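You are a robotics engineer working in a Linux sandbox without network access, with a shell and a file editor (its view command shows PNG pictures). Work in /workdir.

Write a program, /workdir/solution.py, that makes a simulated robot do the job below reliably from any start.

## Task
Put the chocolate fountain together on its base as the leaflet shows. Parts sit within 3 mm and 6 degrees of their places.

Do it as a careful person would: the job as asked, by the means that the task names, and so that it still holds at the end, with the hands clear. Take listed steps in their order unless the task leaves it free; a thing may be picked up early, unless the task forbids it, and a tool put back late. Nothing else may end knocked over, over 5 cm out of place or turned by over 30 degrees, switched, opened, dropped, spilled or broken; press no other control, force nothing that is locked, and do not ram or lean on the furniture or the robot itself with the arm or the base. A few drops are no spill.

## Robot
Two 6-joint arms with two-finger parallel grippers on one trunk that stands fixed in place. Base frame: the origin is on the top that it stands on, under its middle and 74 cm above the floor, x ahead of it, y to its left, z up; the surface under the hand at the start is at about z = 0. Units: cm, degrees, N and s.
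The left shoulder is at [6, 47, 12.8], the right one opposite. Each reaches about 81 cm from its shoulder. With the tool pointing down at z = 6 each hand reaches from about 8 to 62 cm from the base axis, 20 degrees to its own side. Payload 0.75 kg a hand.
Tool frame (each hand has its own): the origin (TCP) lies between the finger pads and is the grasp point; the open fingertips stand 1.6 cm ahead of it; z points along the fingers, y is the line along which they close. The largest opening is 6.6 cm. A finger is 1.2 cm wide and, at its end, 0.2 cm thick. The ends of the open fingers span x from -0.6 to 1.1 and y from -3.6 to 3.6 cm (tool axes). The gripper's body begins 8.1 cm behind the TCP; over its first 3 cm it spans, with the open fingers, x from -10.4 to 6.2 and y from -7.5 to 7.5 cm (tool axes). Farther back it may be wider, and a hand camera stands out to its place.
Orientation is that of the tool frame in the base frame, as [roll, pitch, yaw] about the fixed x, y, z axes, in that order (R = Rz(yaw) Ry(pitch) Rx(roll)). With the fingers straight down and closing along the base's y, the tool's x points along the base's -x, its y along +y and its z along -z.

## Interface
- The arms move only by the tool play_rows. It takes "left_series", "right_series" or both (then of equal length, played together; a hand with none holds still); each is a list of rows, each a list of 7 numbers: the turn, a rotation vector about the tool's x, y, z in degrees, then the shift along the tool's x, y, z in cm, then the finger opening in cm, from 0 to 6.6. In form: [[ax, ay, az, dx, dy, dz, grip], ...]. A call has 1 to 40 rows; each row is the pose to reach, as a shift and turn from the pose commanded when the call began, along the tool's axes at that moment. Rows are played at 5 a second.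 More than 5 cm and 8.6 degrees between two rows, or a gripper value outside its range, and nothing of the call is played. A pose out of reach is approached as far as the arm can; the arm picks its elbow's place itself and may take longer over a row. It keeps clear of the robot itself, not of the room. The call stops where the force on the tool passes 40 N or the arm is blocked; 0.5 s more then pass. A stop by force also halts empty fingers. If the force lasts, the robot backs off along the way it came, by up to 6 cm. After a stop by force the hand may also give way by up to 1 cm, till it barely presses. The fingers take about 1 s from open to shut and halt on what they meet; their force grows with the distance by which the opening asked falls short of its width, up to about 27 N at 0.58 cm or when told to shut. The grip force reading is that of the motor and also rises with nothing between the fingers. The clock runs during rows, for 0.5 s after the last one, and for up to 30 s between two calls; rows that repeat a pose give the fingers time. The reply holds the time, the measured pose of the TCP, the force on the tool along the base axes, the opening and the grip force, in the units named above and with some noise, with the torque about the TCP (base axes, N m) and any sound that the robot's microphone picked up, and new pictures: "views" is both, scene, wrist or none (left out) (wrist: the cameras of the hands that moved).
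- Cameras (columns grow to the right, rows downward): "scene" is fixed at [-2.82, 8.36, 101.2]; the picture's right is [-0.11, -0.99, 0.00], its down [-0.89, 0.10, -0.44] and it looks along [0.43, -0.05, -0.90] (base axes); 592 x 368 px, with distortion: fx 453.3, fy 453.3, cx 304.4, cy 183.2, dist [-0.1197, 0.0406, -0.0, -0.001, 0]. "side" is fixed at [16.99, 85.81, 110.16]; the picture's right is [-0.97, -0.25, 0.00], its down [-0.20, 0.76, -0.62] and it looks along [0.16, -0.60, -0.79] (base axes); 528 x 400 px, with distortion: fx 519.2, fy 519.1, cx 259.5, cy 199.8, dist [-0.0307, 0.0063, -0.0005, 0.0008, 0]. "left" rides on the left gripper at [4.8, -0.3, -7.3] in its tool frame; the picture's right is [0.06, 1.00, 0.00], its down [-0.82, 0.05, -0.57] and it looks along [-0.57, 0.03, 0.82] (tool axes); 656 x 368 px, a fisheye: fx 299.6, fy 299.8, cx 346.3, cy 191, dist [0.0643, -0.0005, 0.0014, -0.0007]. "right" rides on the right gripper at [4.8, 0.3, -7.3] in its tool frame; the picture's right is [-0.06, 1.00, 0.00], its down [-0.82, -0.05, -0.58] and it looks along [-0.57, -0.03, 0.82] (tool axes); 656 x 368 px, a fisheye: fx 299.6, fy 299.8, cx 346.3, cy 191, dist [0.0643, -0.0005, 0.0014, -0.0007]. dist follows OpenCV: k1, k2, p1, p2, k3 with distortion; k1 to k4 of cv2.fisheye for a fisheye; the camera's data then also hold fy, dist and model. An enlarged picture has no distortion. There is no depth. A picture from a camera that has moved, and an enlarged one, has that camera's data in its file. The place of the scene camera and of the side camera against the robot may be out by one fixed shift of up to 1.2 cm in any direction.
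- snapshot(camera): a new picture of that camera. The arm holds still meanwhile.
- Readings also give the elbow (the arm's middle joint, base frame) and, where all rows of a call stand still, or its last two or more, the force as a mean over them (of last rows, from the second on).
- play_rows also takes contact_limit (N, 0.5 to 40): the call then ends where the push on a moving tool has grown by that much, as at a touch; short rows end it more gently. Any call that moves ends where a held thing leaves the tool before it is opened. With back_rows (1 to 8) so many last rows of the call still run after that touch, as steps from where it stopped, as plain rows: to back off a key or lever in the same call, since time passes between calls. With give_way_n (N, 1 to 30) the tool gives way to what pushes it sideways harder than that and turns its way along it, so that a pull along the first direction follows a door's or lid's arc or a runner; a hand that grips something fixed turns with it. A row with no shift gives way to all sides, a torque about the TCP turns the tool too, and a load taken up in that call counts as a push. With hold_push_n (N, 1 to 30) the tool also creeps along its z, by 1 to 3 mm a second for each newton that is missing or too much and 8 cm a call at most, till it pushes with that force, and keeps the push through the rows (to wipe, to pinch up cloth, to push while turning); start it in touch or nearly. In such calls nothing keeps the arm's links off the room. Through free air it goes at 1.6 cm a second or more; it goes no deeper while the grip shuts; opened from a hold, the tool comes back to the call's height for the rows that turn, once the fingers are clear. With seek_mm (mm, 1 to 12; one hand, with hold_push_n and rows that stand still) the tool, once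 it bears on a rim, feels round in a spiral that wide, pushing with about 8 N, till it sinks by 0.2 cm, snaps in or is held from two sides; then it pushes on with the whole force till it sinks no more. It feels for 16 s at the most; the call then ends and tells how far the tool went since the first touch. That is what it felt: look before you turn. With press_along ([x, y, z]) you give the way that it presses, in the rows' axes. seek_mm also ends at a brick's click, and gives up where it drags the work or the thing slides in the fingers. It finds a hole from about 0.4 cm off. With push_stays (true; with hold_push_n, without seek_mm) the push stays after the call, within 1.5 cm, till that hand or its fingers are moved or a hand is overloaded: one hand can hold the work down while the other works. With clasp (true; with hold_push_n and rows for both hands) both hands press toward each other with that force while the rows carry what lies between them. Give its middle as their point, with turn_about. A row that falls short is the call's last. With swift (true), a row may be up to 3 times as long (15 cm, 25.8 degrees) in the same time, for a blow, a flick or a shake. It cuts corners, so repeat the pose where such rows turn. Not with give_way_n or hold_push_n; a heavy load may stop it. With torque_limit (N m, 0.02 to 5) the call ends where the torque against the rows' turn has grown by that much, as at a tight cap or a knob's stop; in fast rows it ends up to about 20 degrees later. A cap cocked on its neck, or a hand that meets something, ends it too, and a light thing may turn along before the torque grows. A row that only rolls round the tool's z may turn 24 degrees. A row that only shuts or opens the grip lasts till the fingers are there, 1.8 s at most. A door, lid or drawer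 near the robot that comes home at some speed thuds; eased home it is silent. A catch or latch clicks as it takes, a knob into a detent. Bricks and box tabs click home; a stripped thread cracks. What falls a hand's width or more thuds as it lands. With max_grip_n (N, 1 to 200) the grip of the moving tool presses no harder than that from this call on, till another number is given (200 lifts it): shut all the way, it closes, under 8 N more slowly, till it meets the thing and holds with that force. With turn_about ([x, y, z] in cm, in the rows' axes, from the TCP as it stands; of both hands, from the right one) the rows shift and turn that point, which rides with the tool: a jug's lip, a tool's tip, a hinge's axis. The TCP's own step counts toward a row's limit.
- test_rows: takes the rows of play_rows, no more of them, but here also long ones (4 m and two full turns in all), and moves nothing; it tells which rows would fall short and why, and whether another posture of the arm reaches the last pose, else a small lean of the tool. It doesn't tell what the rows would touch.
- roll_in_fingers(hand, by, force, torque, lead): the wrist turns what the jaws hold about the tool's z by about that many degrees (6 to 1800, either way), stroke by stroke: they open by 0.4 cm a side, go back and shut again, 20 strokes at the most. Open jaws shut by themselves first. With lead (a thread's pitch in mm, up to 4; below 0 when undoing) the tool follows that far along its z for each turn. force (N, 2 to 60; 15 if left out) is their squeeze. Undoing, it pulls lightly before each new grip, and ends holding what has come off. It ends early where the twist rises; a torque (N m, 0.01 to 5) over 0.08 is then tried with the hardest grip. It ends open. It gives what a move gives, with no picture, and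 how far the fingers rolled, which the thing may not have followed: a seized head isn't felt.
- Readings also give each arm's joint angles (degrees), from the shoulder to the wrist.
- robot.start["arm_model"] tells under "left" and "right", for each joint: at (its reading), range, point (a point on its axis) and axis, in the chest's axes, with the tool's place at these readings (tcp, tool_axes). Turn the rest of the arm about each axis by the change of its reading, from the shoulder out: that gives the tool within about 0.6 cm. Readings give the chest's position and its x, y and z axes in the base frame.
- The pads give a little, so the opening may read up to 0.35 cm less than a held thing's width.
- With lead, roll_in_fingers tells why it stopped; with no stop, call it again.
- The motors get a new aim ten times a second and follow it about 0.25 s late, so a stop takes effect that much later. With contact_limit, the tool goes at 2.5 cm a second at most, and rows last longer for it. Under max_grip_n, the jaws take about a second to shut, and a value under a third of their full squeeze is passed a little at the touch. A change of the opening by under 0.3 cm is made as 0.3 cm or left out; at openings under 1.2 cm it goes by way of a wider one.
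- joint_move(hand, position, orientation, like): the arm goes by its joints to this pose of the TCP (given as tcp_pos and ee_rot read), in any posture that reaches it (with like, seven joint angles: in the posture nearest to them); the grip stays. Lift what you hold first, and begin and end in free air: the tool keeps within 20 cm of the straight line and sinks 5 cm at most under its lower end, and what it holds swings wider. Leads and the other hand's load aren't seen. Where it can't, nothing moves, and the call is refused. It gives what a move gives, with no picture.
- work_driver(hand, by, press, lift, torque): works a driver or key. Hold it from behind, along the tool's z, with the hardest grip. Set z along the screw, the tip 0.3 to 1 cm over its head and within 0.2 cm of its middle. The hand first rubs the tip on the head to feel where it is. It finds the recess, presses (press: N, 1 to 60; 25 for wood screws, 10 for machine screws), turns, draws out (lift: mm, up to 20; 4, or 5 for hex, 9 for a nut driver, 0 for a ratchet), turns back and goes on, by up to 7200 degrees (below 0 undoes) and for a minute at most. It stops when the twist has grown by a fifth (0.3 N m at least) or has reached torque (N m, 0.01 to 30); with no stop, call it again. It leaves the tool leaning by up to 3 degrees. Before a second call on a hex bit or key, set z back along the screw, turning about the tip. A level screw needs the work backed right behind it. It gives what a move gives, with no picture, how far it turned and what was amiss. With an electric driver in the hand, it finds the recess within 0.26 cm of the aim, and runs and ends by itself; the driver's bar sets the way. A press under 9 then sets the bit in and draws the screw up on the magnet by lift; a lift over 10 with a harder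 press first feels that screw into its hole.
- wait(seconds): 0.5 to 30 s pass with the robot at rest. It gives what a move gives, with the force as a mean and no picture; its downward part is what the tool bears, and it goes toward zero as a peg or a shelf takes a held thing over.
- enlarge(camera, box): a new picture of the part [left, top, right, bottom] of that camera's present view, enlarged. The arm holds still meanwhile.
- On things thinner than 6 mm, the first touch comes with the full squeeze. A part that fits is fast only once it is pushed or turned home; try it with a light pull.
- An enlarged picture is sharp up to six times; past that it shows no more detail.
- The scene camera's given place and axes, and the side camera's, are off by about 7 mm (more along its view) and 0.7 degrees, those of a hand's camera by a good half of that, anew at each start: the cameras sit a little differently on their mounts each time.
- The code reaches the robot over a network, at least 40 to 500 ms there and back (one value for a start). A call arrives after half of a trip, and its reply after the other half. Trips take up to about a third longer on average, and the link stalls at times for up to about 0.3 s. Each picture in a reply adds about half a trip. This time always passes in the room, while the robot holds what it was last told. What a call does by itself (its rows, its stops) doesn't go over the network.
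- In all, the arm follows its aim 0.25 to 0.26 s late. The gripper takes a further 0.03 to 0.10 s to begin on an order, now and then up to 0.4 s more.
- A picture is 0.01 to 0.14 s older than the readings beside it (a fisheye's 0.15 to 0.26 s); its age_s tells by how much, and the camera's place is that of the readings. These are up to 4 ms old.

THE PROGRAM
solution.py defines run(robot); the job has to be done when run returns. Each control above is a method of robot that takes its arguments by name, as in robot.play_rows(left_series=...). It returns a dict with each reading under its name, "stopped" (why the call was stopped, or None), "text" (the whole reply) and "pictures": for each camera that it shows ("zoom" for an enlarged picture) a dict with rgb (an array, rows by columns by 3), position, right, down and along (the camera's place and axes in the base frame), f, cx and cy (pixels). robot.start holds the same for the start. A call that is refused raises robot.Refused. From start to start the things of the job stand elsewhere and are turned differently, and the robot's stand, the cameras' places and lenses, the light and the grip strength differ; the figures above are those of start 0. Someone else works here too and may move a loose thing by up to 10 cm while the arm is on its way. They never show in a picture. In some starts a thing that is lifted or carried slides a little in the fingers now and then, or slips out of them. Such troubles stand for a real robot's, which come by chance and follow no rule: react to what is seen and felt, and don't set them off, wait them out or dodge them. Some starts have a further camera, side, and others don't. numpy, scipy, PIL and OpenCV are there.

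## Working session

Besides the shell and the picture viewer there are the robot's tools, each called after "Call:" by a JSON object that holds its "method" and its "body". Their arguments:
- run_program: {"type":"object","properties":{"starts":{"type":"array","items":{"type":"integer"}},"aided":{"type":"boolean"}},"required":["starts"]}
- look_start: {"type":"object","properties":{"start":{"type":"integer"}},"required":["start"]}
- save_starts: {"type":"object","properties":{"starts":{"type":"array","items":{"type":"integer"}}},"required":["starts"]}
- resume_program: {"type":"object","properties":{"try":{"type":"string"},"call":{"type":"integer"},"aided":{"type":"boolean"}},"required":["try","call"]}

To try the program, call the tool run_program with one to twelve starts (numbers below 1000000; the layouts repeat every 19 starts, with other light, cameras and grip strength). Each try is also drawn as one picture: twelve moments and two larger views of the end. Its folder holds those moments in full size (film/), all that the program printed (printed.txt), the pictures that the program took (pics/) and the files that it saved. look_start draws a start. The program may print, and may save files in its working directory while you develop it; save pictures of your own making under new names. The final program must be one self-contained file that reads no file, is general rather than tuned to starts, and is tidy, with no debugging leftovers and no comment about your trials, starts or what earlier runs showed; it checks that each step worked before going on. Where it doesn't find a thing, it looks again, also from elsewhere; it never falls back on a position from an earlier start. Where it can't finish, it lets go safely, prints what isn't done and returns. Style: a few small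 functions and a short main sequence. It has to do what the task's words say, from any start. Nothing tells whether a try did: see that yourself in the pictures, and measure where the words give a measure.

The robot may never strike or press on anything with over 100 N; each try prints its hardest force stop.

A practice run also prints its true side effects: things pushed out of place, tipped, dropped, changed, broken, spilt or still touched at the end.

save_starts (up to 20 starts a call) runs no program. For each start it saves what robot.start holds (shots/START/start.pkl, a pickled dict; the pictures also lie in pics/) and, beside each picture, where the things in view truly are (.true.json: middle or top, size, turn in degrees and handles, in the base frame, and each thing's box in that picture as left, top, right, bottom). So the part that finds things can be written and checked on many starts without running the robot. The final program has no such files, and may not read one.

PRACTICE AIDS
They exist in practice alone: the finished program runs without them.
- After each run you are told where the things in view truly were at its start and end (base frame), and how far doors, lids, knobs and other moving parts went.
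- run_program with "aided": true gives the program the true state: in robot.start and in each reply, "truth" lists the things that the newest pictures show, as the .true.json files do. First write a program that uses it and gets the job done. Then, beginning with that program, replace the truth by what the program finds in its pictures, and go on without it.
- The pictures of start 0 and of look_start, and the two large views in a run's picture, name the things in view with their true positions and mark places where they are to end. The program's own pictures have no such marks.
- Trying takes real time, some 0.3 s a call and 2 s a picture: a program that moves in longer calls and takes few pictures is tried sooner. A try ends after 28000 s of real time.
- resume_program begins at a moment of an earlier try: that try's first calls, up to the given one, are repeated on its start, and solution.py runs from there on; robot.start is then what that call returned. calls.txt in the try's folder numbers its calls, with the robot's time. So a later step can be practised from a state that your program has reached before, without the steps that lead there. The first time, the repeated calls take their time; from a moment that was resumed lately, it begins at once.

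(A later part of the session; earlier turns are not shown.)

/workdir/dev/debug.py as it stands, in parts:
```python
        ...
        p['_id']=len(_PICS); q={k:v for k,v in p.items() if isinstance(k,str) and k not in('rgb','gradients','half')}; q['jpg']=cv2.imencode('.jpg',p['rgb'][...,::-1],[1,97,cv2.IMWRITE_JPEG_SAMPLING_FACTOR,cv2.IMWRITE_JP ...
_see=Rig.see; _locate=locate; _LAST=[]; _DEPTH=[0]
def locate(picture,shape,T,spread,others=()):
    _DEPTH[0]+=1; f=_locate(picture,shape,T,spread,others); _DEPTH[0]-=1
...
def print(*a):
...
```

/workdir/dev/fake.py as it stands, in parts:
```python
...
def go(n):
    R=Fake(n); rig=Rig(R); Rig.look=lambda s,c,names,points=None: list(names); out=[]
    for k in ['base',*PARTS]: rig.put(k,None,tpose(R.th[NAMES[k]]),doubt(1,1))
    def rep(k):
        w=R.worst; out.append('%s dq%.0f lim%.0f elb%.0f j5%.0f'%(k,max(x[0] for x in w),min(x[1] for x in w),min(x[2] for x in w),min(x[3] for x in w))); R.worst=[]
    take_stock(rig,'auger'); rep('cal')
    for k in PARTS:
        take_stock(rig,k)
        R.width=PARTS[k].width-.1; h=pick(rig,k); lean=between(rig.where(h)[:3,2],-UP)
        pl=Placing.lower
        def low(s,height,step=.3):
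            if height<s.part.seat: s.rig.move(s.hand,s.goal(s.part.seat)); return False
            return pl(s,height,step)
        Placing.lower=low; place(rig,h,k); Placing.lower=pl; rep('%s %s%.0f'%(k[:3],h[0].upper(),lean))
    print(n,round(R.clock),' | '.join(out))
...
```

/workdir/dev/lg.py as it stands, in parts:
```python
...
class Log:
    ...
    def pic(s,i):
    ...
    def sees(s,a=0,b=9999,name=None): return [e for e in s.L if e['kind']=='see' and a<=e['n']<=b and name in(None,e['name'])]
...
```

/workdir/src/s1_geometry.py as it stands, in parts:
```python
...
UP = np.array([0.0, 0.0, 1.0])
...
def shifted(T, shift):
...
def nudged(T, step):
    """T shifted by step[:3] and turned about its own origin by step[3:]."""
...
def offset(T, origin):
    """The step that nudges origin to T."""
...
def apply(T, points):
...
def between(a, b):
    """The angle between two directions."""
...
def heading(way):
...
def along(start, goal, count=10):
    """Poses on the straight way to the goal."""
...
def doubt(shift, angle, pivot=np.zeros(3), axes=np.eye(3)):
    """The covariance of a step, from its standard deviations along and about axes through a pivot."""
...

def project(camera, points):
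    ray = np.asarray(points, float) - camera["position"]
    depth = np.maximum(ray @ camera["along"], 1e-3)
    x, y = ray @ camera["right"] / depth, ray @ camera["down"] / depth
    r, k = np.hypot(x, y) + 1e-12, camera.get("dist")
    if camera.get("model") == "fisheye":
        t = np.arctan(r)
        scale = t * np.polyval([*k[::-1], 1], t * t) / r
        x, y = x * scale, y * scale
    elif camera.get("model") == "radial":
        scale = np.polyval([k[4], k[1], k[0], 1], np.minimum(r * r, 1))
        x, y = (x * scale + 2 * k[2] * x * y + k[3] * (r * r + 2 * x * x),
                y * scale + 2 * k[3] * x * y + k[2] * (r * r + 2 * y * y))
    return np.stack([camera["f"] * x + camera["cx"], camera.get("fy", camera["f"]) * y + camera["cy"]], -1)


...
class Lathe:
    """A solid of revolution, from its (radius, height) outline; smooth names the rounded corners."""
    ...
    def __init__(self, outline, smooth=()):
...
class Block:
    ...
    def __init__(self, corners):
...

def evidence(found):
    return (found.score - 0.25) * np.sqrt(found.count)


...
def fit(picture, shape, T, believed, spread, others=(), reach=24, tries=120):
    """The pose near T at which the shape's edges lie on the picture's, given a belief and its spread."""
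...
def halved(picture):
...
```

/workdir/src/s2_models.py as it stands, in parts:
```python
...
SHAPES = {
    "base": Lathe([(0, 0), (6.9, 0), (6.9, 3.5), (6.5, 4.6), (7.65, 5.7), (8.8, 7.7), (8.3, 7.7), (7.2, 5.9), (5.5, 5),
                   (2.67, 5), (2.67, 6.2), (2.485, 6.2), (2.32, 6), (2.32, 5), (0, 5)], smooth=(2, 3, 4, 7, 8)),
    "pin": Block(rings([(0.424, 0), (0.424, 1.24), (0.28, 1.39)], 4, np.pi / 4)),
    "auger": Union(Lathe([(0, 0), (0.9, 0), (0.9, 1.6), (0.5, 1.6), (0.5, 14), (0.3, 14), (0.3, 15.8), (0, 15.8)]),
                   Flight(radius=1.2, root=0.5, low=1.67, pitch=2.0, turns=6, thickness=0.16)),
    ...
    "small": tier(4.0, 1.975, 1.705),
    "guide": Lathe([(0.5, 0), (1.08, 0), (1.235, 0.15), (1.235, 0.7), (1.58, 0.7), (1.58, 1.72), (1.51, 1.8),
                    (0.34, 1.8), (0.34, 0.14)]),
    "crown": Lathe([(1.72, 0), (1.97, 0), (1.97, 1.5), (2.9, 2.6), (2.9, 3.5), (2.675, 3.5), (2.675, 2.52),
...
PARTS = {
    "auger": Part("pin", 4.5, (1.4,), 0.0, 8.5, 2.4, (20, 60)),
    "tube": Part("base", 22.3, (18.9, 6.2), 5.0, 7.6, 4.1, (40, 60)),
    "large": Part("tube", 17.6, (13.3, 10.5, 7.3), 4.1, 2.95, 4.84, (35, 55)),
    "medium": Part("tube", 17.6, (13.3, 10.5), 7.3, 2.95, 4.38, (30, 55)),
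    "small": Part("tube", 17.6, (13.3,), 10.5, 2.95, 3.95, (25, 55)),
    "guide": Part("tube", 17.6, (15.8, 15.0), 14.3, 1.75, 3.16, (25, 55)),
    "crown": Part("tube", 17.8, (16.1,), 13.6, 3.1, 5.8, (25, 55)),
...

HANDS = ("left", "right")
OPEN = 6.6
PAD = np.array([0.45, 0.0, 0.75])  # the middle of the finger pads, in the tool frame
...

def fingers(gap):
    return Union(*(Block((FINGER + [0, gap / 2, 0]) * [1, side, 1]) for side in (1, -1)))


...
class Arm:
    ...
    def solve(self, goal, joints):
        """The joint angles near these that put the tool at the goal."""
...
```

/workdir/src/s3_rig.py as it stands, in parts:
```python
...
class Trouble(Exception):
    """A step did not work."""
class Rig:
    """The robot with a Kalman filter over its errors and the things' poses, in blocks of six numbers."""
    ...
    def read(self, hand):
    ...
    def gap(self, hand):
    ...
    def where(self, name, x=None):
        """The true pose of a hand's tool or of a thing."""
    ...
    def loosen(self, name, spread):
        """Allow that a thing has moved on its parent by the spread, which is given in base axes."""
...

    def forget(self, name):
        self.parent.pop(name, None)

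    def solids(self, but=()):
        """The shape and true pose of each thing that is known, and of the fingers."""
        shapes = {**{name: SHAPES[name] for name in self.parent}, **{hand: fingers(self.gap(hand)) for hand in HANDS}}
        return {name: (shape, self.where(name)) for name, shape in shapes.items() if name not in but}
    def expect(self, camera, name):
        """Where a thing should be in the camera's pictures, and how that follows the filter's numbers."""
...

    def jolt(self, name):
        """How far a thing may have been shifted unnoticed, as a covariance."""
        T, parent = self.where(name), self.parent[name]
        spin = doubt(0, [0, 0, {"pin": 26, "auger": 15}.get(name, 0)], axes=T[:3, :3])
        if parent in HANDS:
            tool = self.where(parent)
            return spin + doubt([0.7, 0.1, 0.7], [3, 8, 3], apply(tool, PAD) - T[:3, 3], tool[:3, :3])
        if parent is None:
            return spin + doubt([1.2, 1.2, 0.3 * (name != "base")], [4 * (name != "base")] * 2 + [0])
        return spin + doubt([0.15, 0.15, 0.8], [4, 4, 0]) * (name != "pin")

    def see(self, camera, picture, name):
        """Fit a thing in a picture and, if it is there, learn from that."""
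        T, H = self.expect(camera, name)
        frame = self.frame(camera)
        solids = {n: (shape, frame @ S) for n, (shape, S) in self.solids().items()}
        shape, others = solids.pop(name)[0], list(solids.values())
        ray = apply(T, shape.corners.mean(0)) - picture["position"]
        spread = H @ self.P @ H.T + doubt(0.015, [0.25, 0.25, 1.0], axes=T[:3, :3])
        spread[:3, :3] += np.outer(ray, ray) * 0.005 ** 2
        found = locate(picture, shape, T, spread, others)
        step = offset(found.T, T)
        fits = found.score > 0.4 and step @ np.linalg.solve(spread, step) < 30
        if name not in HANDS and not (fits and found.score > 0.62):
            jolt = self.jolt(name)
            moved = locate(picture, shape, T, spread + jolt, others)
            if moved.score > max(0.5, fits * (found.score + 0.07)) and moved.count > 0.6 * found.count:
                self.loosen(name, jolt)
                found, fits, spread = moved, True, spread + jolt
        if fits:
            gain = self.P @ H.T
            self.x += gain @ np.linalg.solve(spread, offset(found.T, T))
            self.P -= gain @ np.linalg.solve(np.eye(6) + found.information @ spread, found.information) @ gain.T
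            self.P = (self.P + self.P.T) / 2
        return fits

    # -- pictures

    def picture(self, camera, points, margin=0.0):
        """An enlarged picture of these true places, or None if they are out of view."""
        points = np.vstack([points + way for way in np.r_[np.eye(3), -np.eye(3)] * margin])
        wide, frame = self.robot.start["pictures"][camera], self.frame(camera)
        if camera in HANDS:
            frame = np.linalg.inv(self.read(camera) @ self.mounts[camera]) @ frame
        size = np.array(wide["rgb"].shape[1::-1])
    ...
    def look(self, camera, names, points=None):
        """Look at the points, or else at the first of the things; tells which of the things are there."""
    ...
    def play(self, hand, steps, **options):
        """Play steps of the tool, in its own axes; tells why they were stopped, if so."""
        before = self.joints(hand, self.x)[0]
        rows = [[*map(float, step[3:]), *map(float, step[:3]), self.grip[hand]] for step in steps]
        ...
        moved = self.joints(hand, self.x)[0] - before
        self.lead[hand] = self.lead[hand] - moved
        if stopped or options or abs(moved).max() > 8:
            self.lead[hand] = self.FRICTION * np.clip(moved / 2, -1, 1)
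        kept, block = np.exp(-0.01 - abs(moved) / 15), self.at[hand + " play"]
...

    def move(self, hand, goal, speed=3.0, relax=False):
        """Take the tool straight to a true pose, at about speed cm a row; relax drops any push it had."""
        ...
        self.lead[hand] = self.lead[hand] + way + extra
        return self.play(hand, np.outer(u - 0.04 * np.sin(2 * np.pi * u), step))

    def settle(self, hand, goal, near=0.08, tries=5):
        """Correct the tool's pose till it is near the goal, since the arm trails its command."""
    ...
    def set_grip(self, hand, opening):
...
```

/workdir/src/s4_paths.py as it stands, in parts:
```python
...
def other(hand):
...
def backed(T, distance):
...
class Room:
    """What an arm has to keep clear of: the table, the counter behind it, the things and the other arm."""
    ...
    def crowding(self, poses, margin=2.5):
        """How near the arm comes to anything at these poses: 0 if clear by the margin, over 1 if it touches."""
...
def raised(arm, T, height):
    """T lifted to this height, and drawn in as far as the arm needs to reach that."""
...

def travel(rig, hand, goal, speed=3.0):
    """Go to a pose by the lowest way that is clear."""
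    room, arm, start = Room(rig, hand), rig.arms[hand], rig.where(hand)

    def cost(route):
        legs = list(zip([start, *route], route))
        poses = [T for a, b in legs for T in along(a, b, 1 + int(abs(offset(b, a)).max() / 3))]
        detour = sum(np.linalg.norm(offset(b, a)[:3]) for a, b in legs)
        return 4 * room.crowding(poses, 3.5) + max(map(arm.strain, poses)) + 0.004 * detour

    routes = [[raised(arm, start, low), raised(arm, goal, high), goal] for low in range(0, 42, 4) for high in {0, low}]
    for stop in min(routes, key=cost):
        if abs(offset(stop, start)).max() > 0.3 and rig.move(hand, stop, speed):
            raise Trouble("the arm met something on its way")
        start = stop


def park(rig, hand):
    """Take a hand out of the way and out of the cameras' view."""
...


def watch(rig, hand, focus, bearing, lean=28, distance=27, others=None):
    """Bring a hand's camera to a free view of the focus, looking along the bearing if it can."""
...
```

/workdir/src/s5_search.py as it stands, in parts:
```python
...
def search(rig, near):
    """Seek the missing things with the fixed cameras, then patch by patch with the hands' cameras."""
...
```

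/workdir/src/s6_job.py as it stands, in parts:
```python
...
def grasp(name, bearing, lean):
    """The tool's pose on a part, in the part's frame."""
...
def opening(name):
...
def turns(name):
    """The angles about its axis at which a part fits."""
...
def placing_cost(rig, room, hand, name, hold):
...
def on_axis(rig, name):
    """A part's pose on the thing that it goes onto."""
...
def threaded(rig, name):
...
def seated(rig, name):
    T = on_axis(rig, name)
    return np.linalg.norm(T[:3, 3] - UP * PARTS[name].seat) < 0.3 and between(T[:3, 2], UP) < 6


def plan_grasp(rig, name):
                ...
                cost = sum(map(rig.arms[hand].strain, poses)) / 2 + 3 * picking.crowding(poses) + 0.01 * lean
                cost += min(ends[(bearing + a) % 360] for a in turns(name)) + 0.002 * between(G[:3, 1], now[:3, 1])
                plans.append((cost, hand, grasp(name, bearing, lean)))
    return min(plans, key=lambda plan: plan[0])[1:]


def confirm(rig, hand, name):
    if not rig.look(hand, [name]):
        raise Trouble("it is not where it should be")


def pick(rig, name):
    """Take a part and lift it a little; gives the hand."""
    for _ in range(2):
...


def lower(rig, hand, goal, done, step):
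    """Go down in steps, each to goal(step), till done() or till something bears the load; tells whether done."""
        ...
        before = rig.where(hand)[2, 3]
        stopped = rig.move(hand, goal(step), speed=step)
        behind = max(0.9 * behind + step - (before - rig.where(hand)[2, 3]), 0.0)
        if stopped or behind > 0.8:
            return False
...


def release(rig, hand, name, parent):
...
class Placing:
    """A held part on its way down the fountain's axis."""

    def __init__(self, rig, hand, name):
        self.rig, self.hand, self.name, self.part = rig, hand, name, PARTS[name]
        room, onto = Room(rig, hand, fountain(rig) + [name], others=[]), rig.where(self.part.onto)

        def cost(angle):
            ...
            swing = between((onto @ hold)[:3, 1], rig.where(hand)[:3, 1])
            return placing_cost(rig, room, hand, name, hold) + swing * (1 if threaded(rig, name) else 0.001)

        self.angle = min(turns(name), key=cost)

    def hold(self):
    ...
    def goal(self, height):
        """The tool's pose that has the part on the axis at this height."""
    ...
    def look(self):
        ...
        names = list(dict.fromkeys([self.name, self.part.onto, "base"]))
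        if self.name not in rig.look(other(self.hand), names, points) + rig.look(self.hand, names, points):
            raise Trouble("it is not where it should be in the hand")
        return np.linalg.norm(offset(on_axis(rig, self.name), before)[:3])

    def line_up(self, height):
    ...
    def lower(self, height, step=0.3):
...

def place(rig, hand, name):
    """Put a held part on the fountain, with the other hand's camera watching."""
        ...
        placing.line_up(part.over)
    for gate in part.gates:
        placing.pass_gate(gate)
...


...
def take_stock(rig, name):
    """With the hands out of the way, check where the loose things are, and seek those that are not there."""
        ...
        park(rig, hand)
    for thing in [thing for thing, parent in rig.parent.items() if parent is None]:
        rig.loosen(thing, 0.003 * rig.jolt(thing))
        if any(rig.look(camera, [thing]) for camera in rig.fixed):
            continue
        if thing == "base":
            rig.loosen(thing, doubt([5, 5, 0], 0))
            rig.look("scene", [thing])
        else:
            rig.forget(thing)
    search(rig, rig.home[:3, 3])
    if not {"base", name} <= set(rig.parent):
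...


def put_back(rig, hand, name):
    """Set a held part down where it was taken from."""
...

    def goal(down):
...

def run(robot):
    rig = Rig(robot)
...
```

```bash
cd /workdir/dev; cat > j4.py <<'E'
from lg import *
for run in sys.argv[1:]:
    g=Log(run); E=[]; Z=[]; prev=None; N=0
    for e in g.L:
        if e['kind']!='call' or e['call']!='play_rows': continue
        h=[k for k in e['args'] if k.endswith('series')][0][:-7]
        for n,p in e['parent'].items():
            if p==h and n in PARTS:
                R=np.linalg.inv(e['state'][PARTS[n].onto])@e['state'][n]; r=np.hypot(*R[:2,3])
                if r<1 and 'lower' in e['stack'] and R[2,3]>PARTS[n].gates[-1]: E.append(r)
                if r<1 and 'settle' in e['stack']: Z.append(r)
    print(run,'lower n%d med %.3f p90 %.3f max %.2f'%(len(E),np.median(E),np.percentile(E,90),max(E)),'settle n%d med %.3f p90 %.3f'%(len(Z),np.median(Z),np.percentile(Z,90)))
E
python3 j4.py 007_start17 007_start12 008_start13 008_start2 008_start0; python3 lg.py 008_start13 290 335 call | cut -c1-150
```

```text
007_start17 lower n75 med 0.084 p90 0.190 max 0.28 settle n58 med 0.123 p90 0.194
007_start12 lower n51 med 0.089 p90 0.168 max 0.19 settle n21 med 0.097 p90 0.233
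008_start13 lower n61 med 0.091 p90 0.141 max 0.24 settle n52 med 0.089 p90 0.162
008_start2 lower n4 med 0.126 p90 0.194 max 0.22 settle n8 med 0.126 p90 0.169
008_start0 lower n7 med 0.132 p90 0.208 max 0.21 settle n4 med 0.165 p90 0.199
290 L mount/pick/settle/move r2  c[0.15 -0.35 0.24] p[34.87 34.96 4.66] F[-2 2 -0] g6.59  
291 L mount/pick/set_grip    r2  c[0.00 0.00 0.00] p[34.87 34.89 4.69] F[-1 2 -1] g4.78  
292 L mount/pick/move        r7  c[0.17 -0.04 3.58] p[34.92 34.93 7.60] F[1 -0 -4] g4.78 lar[4.13 29.71 -2.25] t0.4 
294 R lace/watch/travel/move r28 c[-42.60 -20.39 -10.34] p[35.69 -9.78 25.70] F[-3 -4 -2] g6.32  
296 L ount/place/travel/move r16 c[0.03 0.25 28.36] p[34.82 35.14 36.37] F[-1 1 -4] g4.78 lar[3.92 29.92 26.54] t1.1 
297 L ount/place/travel/move r18 c[-10.59 -28.33 -10.49] p[31.23 4.81 26.35] F[-1 4 -3] g4.78 lar[0.31 -0.32 16.55] t1.5 
298 L ce/line_up/settle/move r3  c[-0.36 0.85 1.53] p[30.90 5.17 27.18] F[2 -5 0] g4.78 lar[-0.05 -0.02 17.37] t0.5 
299 L ce/line_up/settle/move r2  c[0.09 -0.00 0.41] p[30.78 5.23 27.32] F[1 -4 -1] g4.78 lar[-0.18 0.00 17.51] t0.3 
300 L ce/line_up/settle/move r2  c[0.23 -0.08 -0.20] p[30.96 5.27 27.36] F[-0 1 -2] g4.78 lar[0.00 0.04 17.55] t0.2 
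303 L ce/line_up/settle/move r2  c[-0.35 -0.11 -0.46] p[30.88 5.24 27.48] F[1 -2 -0] g4.78 lar[0.01 -0.02 17.72] t0.4 
306 L _gate/lower/lower/move r3  c[0.07 0.00 -0.71] p[30.84 5.21 27.08] F[0 -2 1] g4.78 lar[-0.11 -0.01 17.21] t0.0 
307 L _gate/lower/lower/move r2  c[0.10 0.10 -0.48] p[30.92 5.22 25.83] F[1 -5 -0] g4.78 lar[-0.03 0.02 15.96] t0.4 
308 L _gate/lower/lower/move r3  c[-0.02 0.07 -0.86] p[30.92 5.21 25.12] F[1 -5 1] g4.78 lar[-0.03 0.02 15.26] t0.6 
309 L _gate/lower/lower/move r3  c[-0.04 -0.02 -0.71] p[30.99 5.31 24.34] F[1 -5 -1] g4.78 lar[0.08 0.05 14.48] t0.5 
310 L te/line_up/settle/move r3  c[-0.09 -0.27 -1.70] p[30.90 5.30 23.92] F[0 0 1] g4.78 lar[-0.03 0.05 14.06] t0.3 
311 L te/line_up/settle/move r2  c[0.04 -0.17 0.10] p[30.78 5.18 23.56] F[-1 4 -1] g4.78 lar[-0.16 -0.03 13.70] t0.4 
312 L te/line_up/settle/move r3  c[0.12 0.28 1.18] p[30.89 5.21 23.63] F[0 -2 -1] g4.78 lar[-0.03 0.00 13.77] t0.4 
315 L _gate/lower/lower/move r4  c[-0.03 0.18 -0.63] p[30.93 5.30 23.19] F[2 -4 -2] g4.78 lar[0.04 0.04 13.40] t0.2 
316 L _gate/lower/lower/move r6  c[-0.20 -0.22 -1.40] p[30.77 5.32 22.90] F[-0 1 -0] g4.78 lar[-0.13 0.08 13.11] t0.3 
317 L _gate/lower/lower/move r3  c[0.14 -0.01 -0.41] p[30.79 5.28 22.69] F[-0 -0 1] g4.78 lar[-0.10 0.03 12.90] t0.2 
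318 L _gate/lower/lower/move r3  c[0.10 -0.01 -0.30] p[30.92 5.27 22.27] F[1 -1 1] g4.78 lar[0.07 0.02 12.47] t0.4 
321 L _gate/lower/lower/move r3  c[-0.12 0.04 -0.90] p[30.88 5.38 21.59] F[-0 -1 1] g4.78 lar[-0.00 0.14 11.75] t0.3 
322 L te/line_up/settle/move r2  c[-0.01 -0.05 -0.77] p[30.79 5.31 20.57] F[-1 1 -0] g4.78 lar[-0.10 0.06 10.74] t0.2 
323 L te/line_up/settle/move r2  c[0.11 -0.01 0.54] p[30.80 5.35 20.61] F[-0 3 -3] g4.78 lar[-0.10 0.13 10.78] t0.6 
324 L te/line_up/settle/move r2  c[0.06 -0.00 0.86] p[30.88 5.36 20.66] F[0 -1 -2] g4.78 lar[-0.02 0.14 10.82] t0.6 
327 L _gate/lower/lower/move r5  c[-0.30 0.16 -0.97] p[30.79 5.39 20.24] F[1 -3 0] g4.78 lar[-0.12 0.13 10.44] t0.4 
328 L _gate/lower/lower/move r5  c[0.13 -0.20 -0.97] p[30.87 5.27 19.95] F[-0 3 -1] g4.78 lar[-0.00 -0.00 10.14] t0.3 
329 L _gate/lower/lower/move r3  c[-0.02 0.10 -0.49] p[30.82 5.25 19.67] F[-1 -0 -0] g4.78 lar[-0.07 -0.01 9.86] t0.1 
332 L _gate/lower/lower/move r2  c[0.10 0.03 -0.68] p[30.81 5.22 19.12] F[-1 -1 1] g4.78 lar[-0.09 -0.04 9.27] t0.1 
333 L _gate/lower/lower/move r3  c[0.09 0.06 -0.72] p[30.81 5.24 18.13] F[-0 -2 1] g4.78 lar[-0.09 -0.04 8.28] t0.0 
334 L te/line_up/settle/move r2  c[0.12 0.11 -0.43] p[30.95 5.43 17.64] F[-1 1 -0] g4.78 lar[0.05 0.16 7.79] t0.2 
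335 L te/line_up/settle/move r2  c[-0.35 -0.36 0.21] p[30.82 5.36 17.65] F[-1 4 -2] g4.78 lar[-0.07 0.11 7.80] t0.5 
```

```bash
cd /workdir/dev; python3 - <<'E'
from lg import *
import re
S={}
for run in ('008_start0','008_start13','008_start2','007_start17'):
    for e in Log(run).L:
        if e['kind']=='call' and e['call']=='play_rows':
            if e['stopped']: S[re.sub(r'[-\d.]+','#',e['stopped'])]=e['text'][:420]
            elif 'short' in e['text'] or 'reach' in e['text']: S['short']=e['text'][:300]
for k,v in S.items(): print(k,'\n   ',v.split('\n')[0][:330] if k=='short' else '')
E
```

```text
stopped in row # (left hand): it sank and bears again, or is held from two sides; the commanded pose is now the measured one 
    
stopped in row # (left hand): the force on the tool passed its limit at # N (the readings are from after the stop); the commanded pose is now the measured one 
    
stopped in row # (right hand): the held thing left the tool; the commanded pose is now the measured one 
    
stopped in row # (right hand): it sank and bears again, or is held from two sides; the commanded pose is now the measured one 
    
```

```bash
cd /workdir; cat > dev/ed.py <<'E'
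def sub(path,a,b):
    path='/workdir/'+path; s=open(path).read(); assert s.count(a)==1,(path,a,s.count(a)); open(path,'w').write(s.replace(a,b))
def span(path,a,b,new):
    path='/workdir/'+path; s=open(path).read(); i=s.index(a); j=s.index(b,i+1) if b else len(s); open(path,'w').write(s[:i]+new+s[j:])
G,M,R,P,S,J='src/s1_geometry.py','src/s2_models.py','src/s3_rig.py','src/s4_paths.py','src/s5_search.py','src/s6_job.py'
E
cd dev; python3 - <<'E'
from ed import *
sub(G,'''def evidence(found):
    return (found.score - 0.25) * np.sqrt(found.count)''','''def evidence(found):
    """By how much more of a fit's edges are there than chance would give."""
    return (found.score - 0.28) * np.sqrt(found.count)''')
sub(G,'''def project(camera, points):''','''def surprise(T, believed, spread):
    step = offset(T, believed)
    return step @ np.linalg.solve(spread, step)


def project(camera, points):''')
sub(M,'''    "guide": Lathe([(0.5, 0), (1.08, 0), (1.235, 0.15), (1.235, 0.7), (1.58, 0.7), (1.58, 1.72), (1.51, 1.8),
                    (0.34, 1.8), (0.34, 0.14)]),''','''    "guide": Lathe([(0.5, 0), (1.1, 0), (1.235, 0.13), (1.235, 0.6), (1.595, 0.6), (1.595, 1.7), (1.51, 1.8),
                    (0.355, 1.8), (0.355, 0.14)]),''')
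sub(M,'(15.8, 15.0), 14.3, 1.75, 3.16,','(15.8, 15.0), 14.4, 1.7, 3.16,')
sub(M,'''HANDS = ("left", "right")''','''SCREW = np.array([0, 0, 1.0, 0, 0, 180.0])  # the step that takes the auger's blade along itself

HANDS = ("left", "right")''')
sub(M,'''def fingers(gap):''','''def recognise(picture, shape, T, spread, others):
    """Locate a shape; the auger looks much the same when screwed along itself, so that is tried too."""
    if picture["f"] > 65 * np.linalg.norm(apply(T, shape.corners.mean(0)) - picture["position"]):
        picture = halved(picture)
    found = locate(picture, shape, T, spread, others)
    starts = [found.T @ nudged(np.eye(4), s * SCREW) for s in np.arange(-2, 2.1, 0.2) if shape is SHAPES["auger"]]
    again = [fit(picture, shape, S, T, spread, others, 10, 9) for S in starts if surprise(S, T, spread) < 16]
    return max([found, *again], key=evidence)


def fingers(gap):''')
span(R,'    def jolt(self','    # -- pictures','''    def jolt(self, name):
        """How far a thing may have been shifted unnoticed, as a covariance."""
        T, parent = self.where(name), self.parent[name]
        screw = np.kron(np.eye(2), T[:3, :3]) @ SCREW * 0.4 * (name == "auger")
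        spin = doubt(0, [0, 0, {"pin": 26, "auger": 15}.get(name, 0)], axes=T[:3, :3]) + np.outer(screw, screw)
        if parent in HANDS:
            tool = self.where(parent)
            return spin + doubt([0.7, 0.3, 0.7], [3, 8, 3], apply(tool, PAD) - T[:3, 3], tool[:3, :3])
        if parent is None:
            return spin + doubt([1.2, 1.2, 0.3 * (name != "base")], [4 * (name != "base")] * 2 + [0])
        return spin + doubt([0.15, 0.15, 0.8], [4, 4, 0]) * (name != "pin")

    def see(self, camera, picture, name):
        """Fit a thing in a picture and, if it is there or only jolted, learn from that."""
        T, H = self.expect(camera, name)
        frame = self.frame(camera)
        solids = {n: (shape, frame @ S) for n, (shape, S) in self.solids().items()}
        shape, others = solids.pop(name)[0], list(solids.values())
        ray = apply(T, shape.corners.mean(0)) - picture["position"]
        noise = doubt(0.015, [0.25, 0.25, 1.0], axes=T[:3, :3]) + block_diag(np.outer(ray, ray) * 0.006 ** 2, np.zeros((3, 3)))
        spread = H @ self.P @ H.T + noise
        found = recognise(picture, shape, T, spread, others)
        fits = evidence(found) > 1.2 and surprise(found.T, T, spread) < 30
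        if name not in HANDS and not (fits and found.score > 0.68):
            moved = recognise(picture, shape, T, spread + self.jolt(name), others)
            if evidence(moved) > max(2.0, fits * (evidence(found) + 1)):
                self.loosen(name, self.jolt(name))
                found, fits, spread = moved, True, H @ self.P @ H.T + noise
        if fits:
            self.learn(H, spread, offset(found.T, T), found.information)
        return fits

    def learn(self, H, spread, step, information):
        gain = self.P @ H.T
        self.x += gain @ np.linalg.solve(spread, step)
        self.P -= gain @ np.linalg.solve(np.eye(6) + information @ spread, information) @ gain.T
        self.P = (self.P + self.P.T) / 2
        for name in self.parent:
            self.anchor[name], self.x[self.at[name]] = nudged(self.anchor[name], self.x[self.at[name]]), 0

''')
sub(R,'''        if stopped or options or abs(moved).max() > 8:
            self.lead[hand] = self.FRICTION * np.clip(moved / 2, -1, 1)''','''        if stopped or options or abs(moved).max() > 8:
            self.lead[hand] = self.FRICTION * np.clip(moved / 2, -1, 1) * (not stopped)''')
sub(R,'''        return self.play(hand, np.outer(u - 0.04 * np.sin(2 * np.pi * u), step))
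''','''        if self.play(hand, np.outer(u - 0.04 * np.sin(2 * np.pi * u), step)):
            raise Trouble("the arm met something")
''')
sub(R,'''    def forget(self, name):
        self.parent.pop(name, None)
''','''    def forget(self, name):
        self.parent.pop(name, None)

    def holder(self, name):
        return self.parent.get(name) if self.parent.get(name) in HANDS else None
''')
span(P,'def travel(','def park(','''def travel(rig, hand, goal, speed=3.0):
    """Go to a pose by the lowest way that is clear."""
    room, arm, start = Room(rig, hand), rig.arms[hand], rig.where(hand)

    def legs(route):
        return [(a, b) for a, b in zip([start, *route], route) if abs(offset(b, a)).max() > 0.3]

    def cost(route):
        poses = [T for a, b in legs(route) for T in along(a, b, 1 + int(abs(offset(b, a)).max() / 3))] or [goal]
        detour = sum(np.linalg.norm(offset(b, a)[:3]) for a, b in legs(route)) + max(T[2, 3] for T in poses)
        return 4 * room.crowding(poses, 3.0) + max(map(arm.strain, poses)) + 0.005 * detour

    routes = [[raised(arm, start, low), raised(arm, goal, high), goal] for low in range(0, 43, 3) for high in {0, low}]
    for _, stop in legs(min(routes, key=cost)):
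        rig.move(hand, stop, speed)


''')
sub(J,'''    T = on_axis(rig, name)
    return np.linalg.norm(T[:3, 3] - UP * PARTS[name].seat) < 0.3 and between(T[:3, 2], UP) < 6''','''    T = on_axis(rig, name)
    return threaded(rig, name) and abs(T[2, 3] - PARTS[name].seat) < 0.3 and between(T[:3, 2], UP) < 6''')
sub(J,'''                cost += min(ends[(bearing + a) % 360] for a in turns(name)) + 0.002 * between(G[:3, 1], now[:3, 1])
                plans.append((cost, hand, grasp(name, bearing, lean)))
    return min(plans, key=lambda plan: plan[0])[1:]''','''                cost += min(ends[(bearing + a) % 360] for a in turns(name)) + 0.002 * between(G[:3, 1], now[:3, 1])
                plans.append((cost, hand, grasp(name, bearing, lean)))
    cost, hand, hold = min(plans, key=lambda plan: plan[0])
    if cost > 7:
        raise Trouble("no hand can get at it")
    return hand, hold''')
sub(J,'''def confirm(rig, hand, name):
    if not rig.look(hand, [name]):
        raise Trouble("it is not where it should be")
''','''def confirm(rig, hand, name):
    """Look at a part with a hand's camera, a second time more widely."""
    if not rig.look(hand, [name]):
        rig.loosen(name, 4 * rig.jolt(name))
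        if not rig.look(hand, [name]):
            raise Trouble("it is not where it should be")
''')
sub(J,'''    """Take a part and lift it a little; gives the hand."""''','''    """Take a part and lift it a little."""''')
sub(J,'''    confirm(rig, hand, name)
    return hand
''','''    confirm(rig, hand, name)
''')
sub(J,'''        stopped = rig.move(hand, goal(step), speed=step)
        behind = max(0.9 * behind + step - (before - rig.where(hand)[2, 3]), 0.0)
        if stopped or behind > 0.8:''','''        rig.move(hand, goal(step), speed=step)
        behind = max(0.9 * behind + step - (before - rig.where(hand)[2, 3]), 0.0)
        if behind > 0.45 + 0.6 * step:''')
sub(J,'''    def __init__(self, rig, hand, name):
        self.rig, self.hand, self.name, self.part = rig, hand, name, PARTS[name]
''','''    def __init__(self, rig, name):
        hand = rig.holder(name)
        self.rig, self.hand, self.name, self.part = rig, hand, name, PARTS[name]
''')
sub(J,'''            return placing_cost(rig, room, hand, name, hold) + swing * (1 if threaded(rig, name) else 0.001)

        self.angle = min(turns(name), key=cost)
''','''            return placing_cost(rig, room, hand, name, hold) + swing * (0.05 if threaded(rig, name) else 0.001)

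        self.angle = min(turns(name), key=cost)
        if cost(self.angle) > 6:
            raise Trouble("it can't be put on as it is held")
''')
span(J,'''        if self.name not in rig.look(other(self.hand), names, points)''','''        return np.linalg.norm(offset(on_axis''','''        seen = rig.look(other(self.hand), names, points) + rig.look(self.hand, names, points)
        if self.name not in seen:
            confirm(rig, self.hand, self.name)
        if not set(seen) - {self.name}:
            check_base(rig, other(self.hand))
''')
span(J,'def place(','    for gate in part.gates','''def check_base(rig, *cameras):
    """Make sure where the base stands, since it may have been moved."""
    if not any(rig.look(camera, ["base"]) for camera in (*cameras, *rig.fixed)):
        rig.loosen("base", doubt([5, 5, 0], 0))
        any(rig.look(camera, ["base"]) for camera in rig.fixed)
        raise Trouble("the base is not where it was")


def place(rig, name):
    """Put a held part on the fountain, with the other hand's camera watching."""
    part, hand, placing = PARTS[name], rig.holder(name), Placing(rig, name)
    top, bottom = placing.goal(part.over), placing.goal(part.seat)
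    focus = apply(rig.where(part.onto), UP * ((part.gates[0] + part.gates[-1]) / 2 + 0.5))
    watch(rig, other(hand), focus, heading(-top[:3, 2]), others=[top, bottom, rig.where(hand)])
    check_base(rig, other(hand))
    if not threaded(rig, name):
        travel(rig, hand, placing.goal(part.over), speed=2.0)
        rig.loosen(name, 0.06 * rig.jolt(name))
        placing.line_up(part.over)
''')
span(J,'''    for thing in [thing for thing, parent''','''    search(rig, rig.home''','''    for thing in [thing for thing, parent in rig.parent.items() if parent is None]:
        rig.loosen(thing, 0.003 * rig.jolt(thing))
        if thing == "base":
            check_base(rig)
        elif not any(rig.look(camera, [thing]) for camera in rig.fixed):
            rig.forget(thing)
''')
span(J,'def put_back(','def run(','''def withdraw(rig, name):
    """Take a held part off the fountain and back to above where it came from."""
    hand = rig.holder(name)
    if threaded(rig, name):
        rig.move(hand, shifted(rig.where(hand), UP * (PARTS[name].over - on_axis(rig, name)[2, 3])), 0.6, relax=True)
    travel(rig, hand, shifted(rig.home @ np.linalg.inv(rig.where(name)) @ rig.where(hand), UP * 3), speed=2.0)


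def put_back(rig, name):
    """Set a held part down where it came from."""
    hand = rig.holder(name)
    home = rig.home @ np.linalg.inv(rig.where(name)) @ rig.where(hand)

    def height():
        return rig.where(hand)[2, 3] - home[2, 3]

    rig.settle(hand, shifted(home, UP * 2))
    lower(rig, hand, lambda down: shifted(home, UP * (height() - down)), lambda: height() < -1.5, 0.3)
    release(rig, hand, name, None)


def recover(rig, name, keep):
    """After a trouble, keep the part if that is wanted and it is still held well, else leave the hands empty."""
    hand = rig.holder(name)
    with suppress(Trouble):
        if hand and rig.gap(hand) > 0.4:
            withdraw(rig, name)
            with suppress(Trouble):
                confirm(rig, hand, name)
                if keep and Placing(rig, name):
                    return
            put_back(rig, name)
    if rig.holder(name):
        rig.forget(name)
    for hand in HANDS:
        if rig.grip[hand] == 0:
            rig.set_grip(hand, opening(name))
            with suppress(Trouble):
                rig.move(hand, backed(rig.where(hand), 7), speed=1.5, relax=True)


def mount(rig, name):
    """Get one part onto its seat, starting over after a trouble; tells whether it is there."""
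    for attempt in range(1, 10):
        try:
            if not rig.holder(name):
                take_stock(rig, name)
                pick(rig, name)
            place(rig, name)
            if seated(rig, name):
                return True
            print(f"The {name} is not on its seat yet.")
        except Trouble as trouble:
            print(f"Trouble with the {name}: {trouble}.")
            recover(rig, name, keep=attempt % 3)
    return False


''')
sub('dev/debug.py','''_see=Rig.see; _locate=locate; _LAST=[]; _DEPTH=[0]
def locate(picture''','''_see=Rig.see; _locate=recognise; _LAST=[]; _DEPTH=[0]
def recognise(picture''')
sub('dev/fake.py',"h=pick(rig,k);","pick(rig,k); h=rig.holder(k);")
sub('dev/fake.py',"place(rig,h,k)","place(rig,k)")
E
cat > b3.py <<'E'
from lg import *
import time
g=Log('008_start0')
for n in (66,78,86,87,94,102,110):
    e=g.sees(n,n,'auger')[0]; p=g.pic(e['pic']); T=e['T']; s=np.kron(np.eye(2),T[:3,:3])@SCREW*.4; t0=time.time()
    sp=e['spread']+np.outer(s,s)+doubt([.5,.5,.7],[4,4,15],UP*8.5)
    a=recognise(p,SHAPES['auger'],T,e['spread'],g.others(e)); b=recognise(p,SHAPES['auger'],T,sp,g.others(e))
    print(n,e['camera'],'%.2f %.1f | %.2f %.1f'%(a.score,evidence(a),b.score,evidence(b)),offset(b.T,T).round(2),'%.1fs'%(time.time()-t0))
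E
python3 b3.py
```

```text
66 left 0.59 6.5 | 0.69 8.6 [  0.04  -0.77  -0.01   1.32  -0.25 -81.13] 1.2s
78 left 0.56 6.3 | 0.60 7.2 [  0.08  -0.02  -0.55   0.31   0.56 -81.96] 1.3s
86 right 0.49 4.1 | 0.59 6.3 [  0.     0.09  -0.35  -5.02   5.2  -78.86] 1.2s
87 left 0.58 5.2 | 0.64 6.3 [  0.12  -0.09  -0.3   -2.22   0.22 -64.57] 0.8s
94 right 0.47 3.9 | 0.56 6.0 [ -0.05   0.18  -0.52  -4.19   5.24 -77.72] 1.1s
102 right 0.51 4.7 | 0.62 7.1 [  0.04   0.28  -0.34  -1.65   3.29 -78.81] 1.0s
110 right 0.47 3.9 | 0.58 6.3 [ -0.15   0.22  -0.41  -4.4    5.67 -82.45] 1.1s
```

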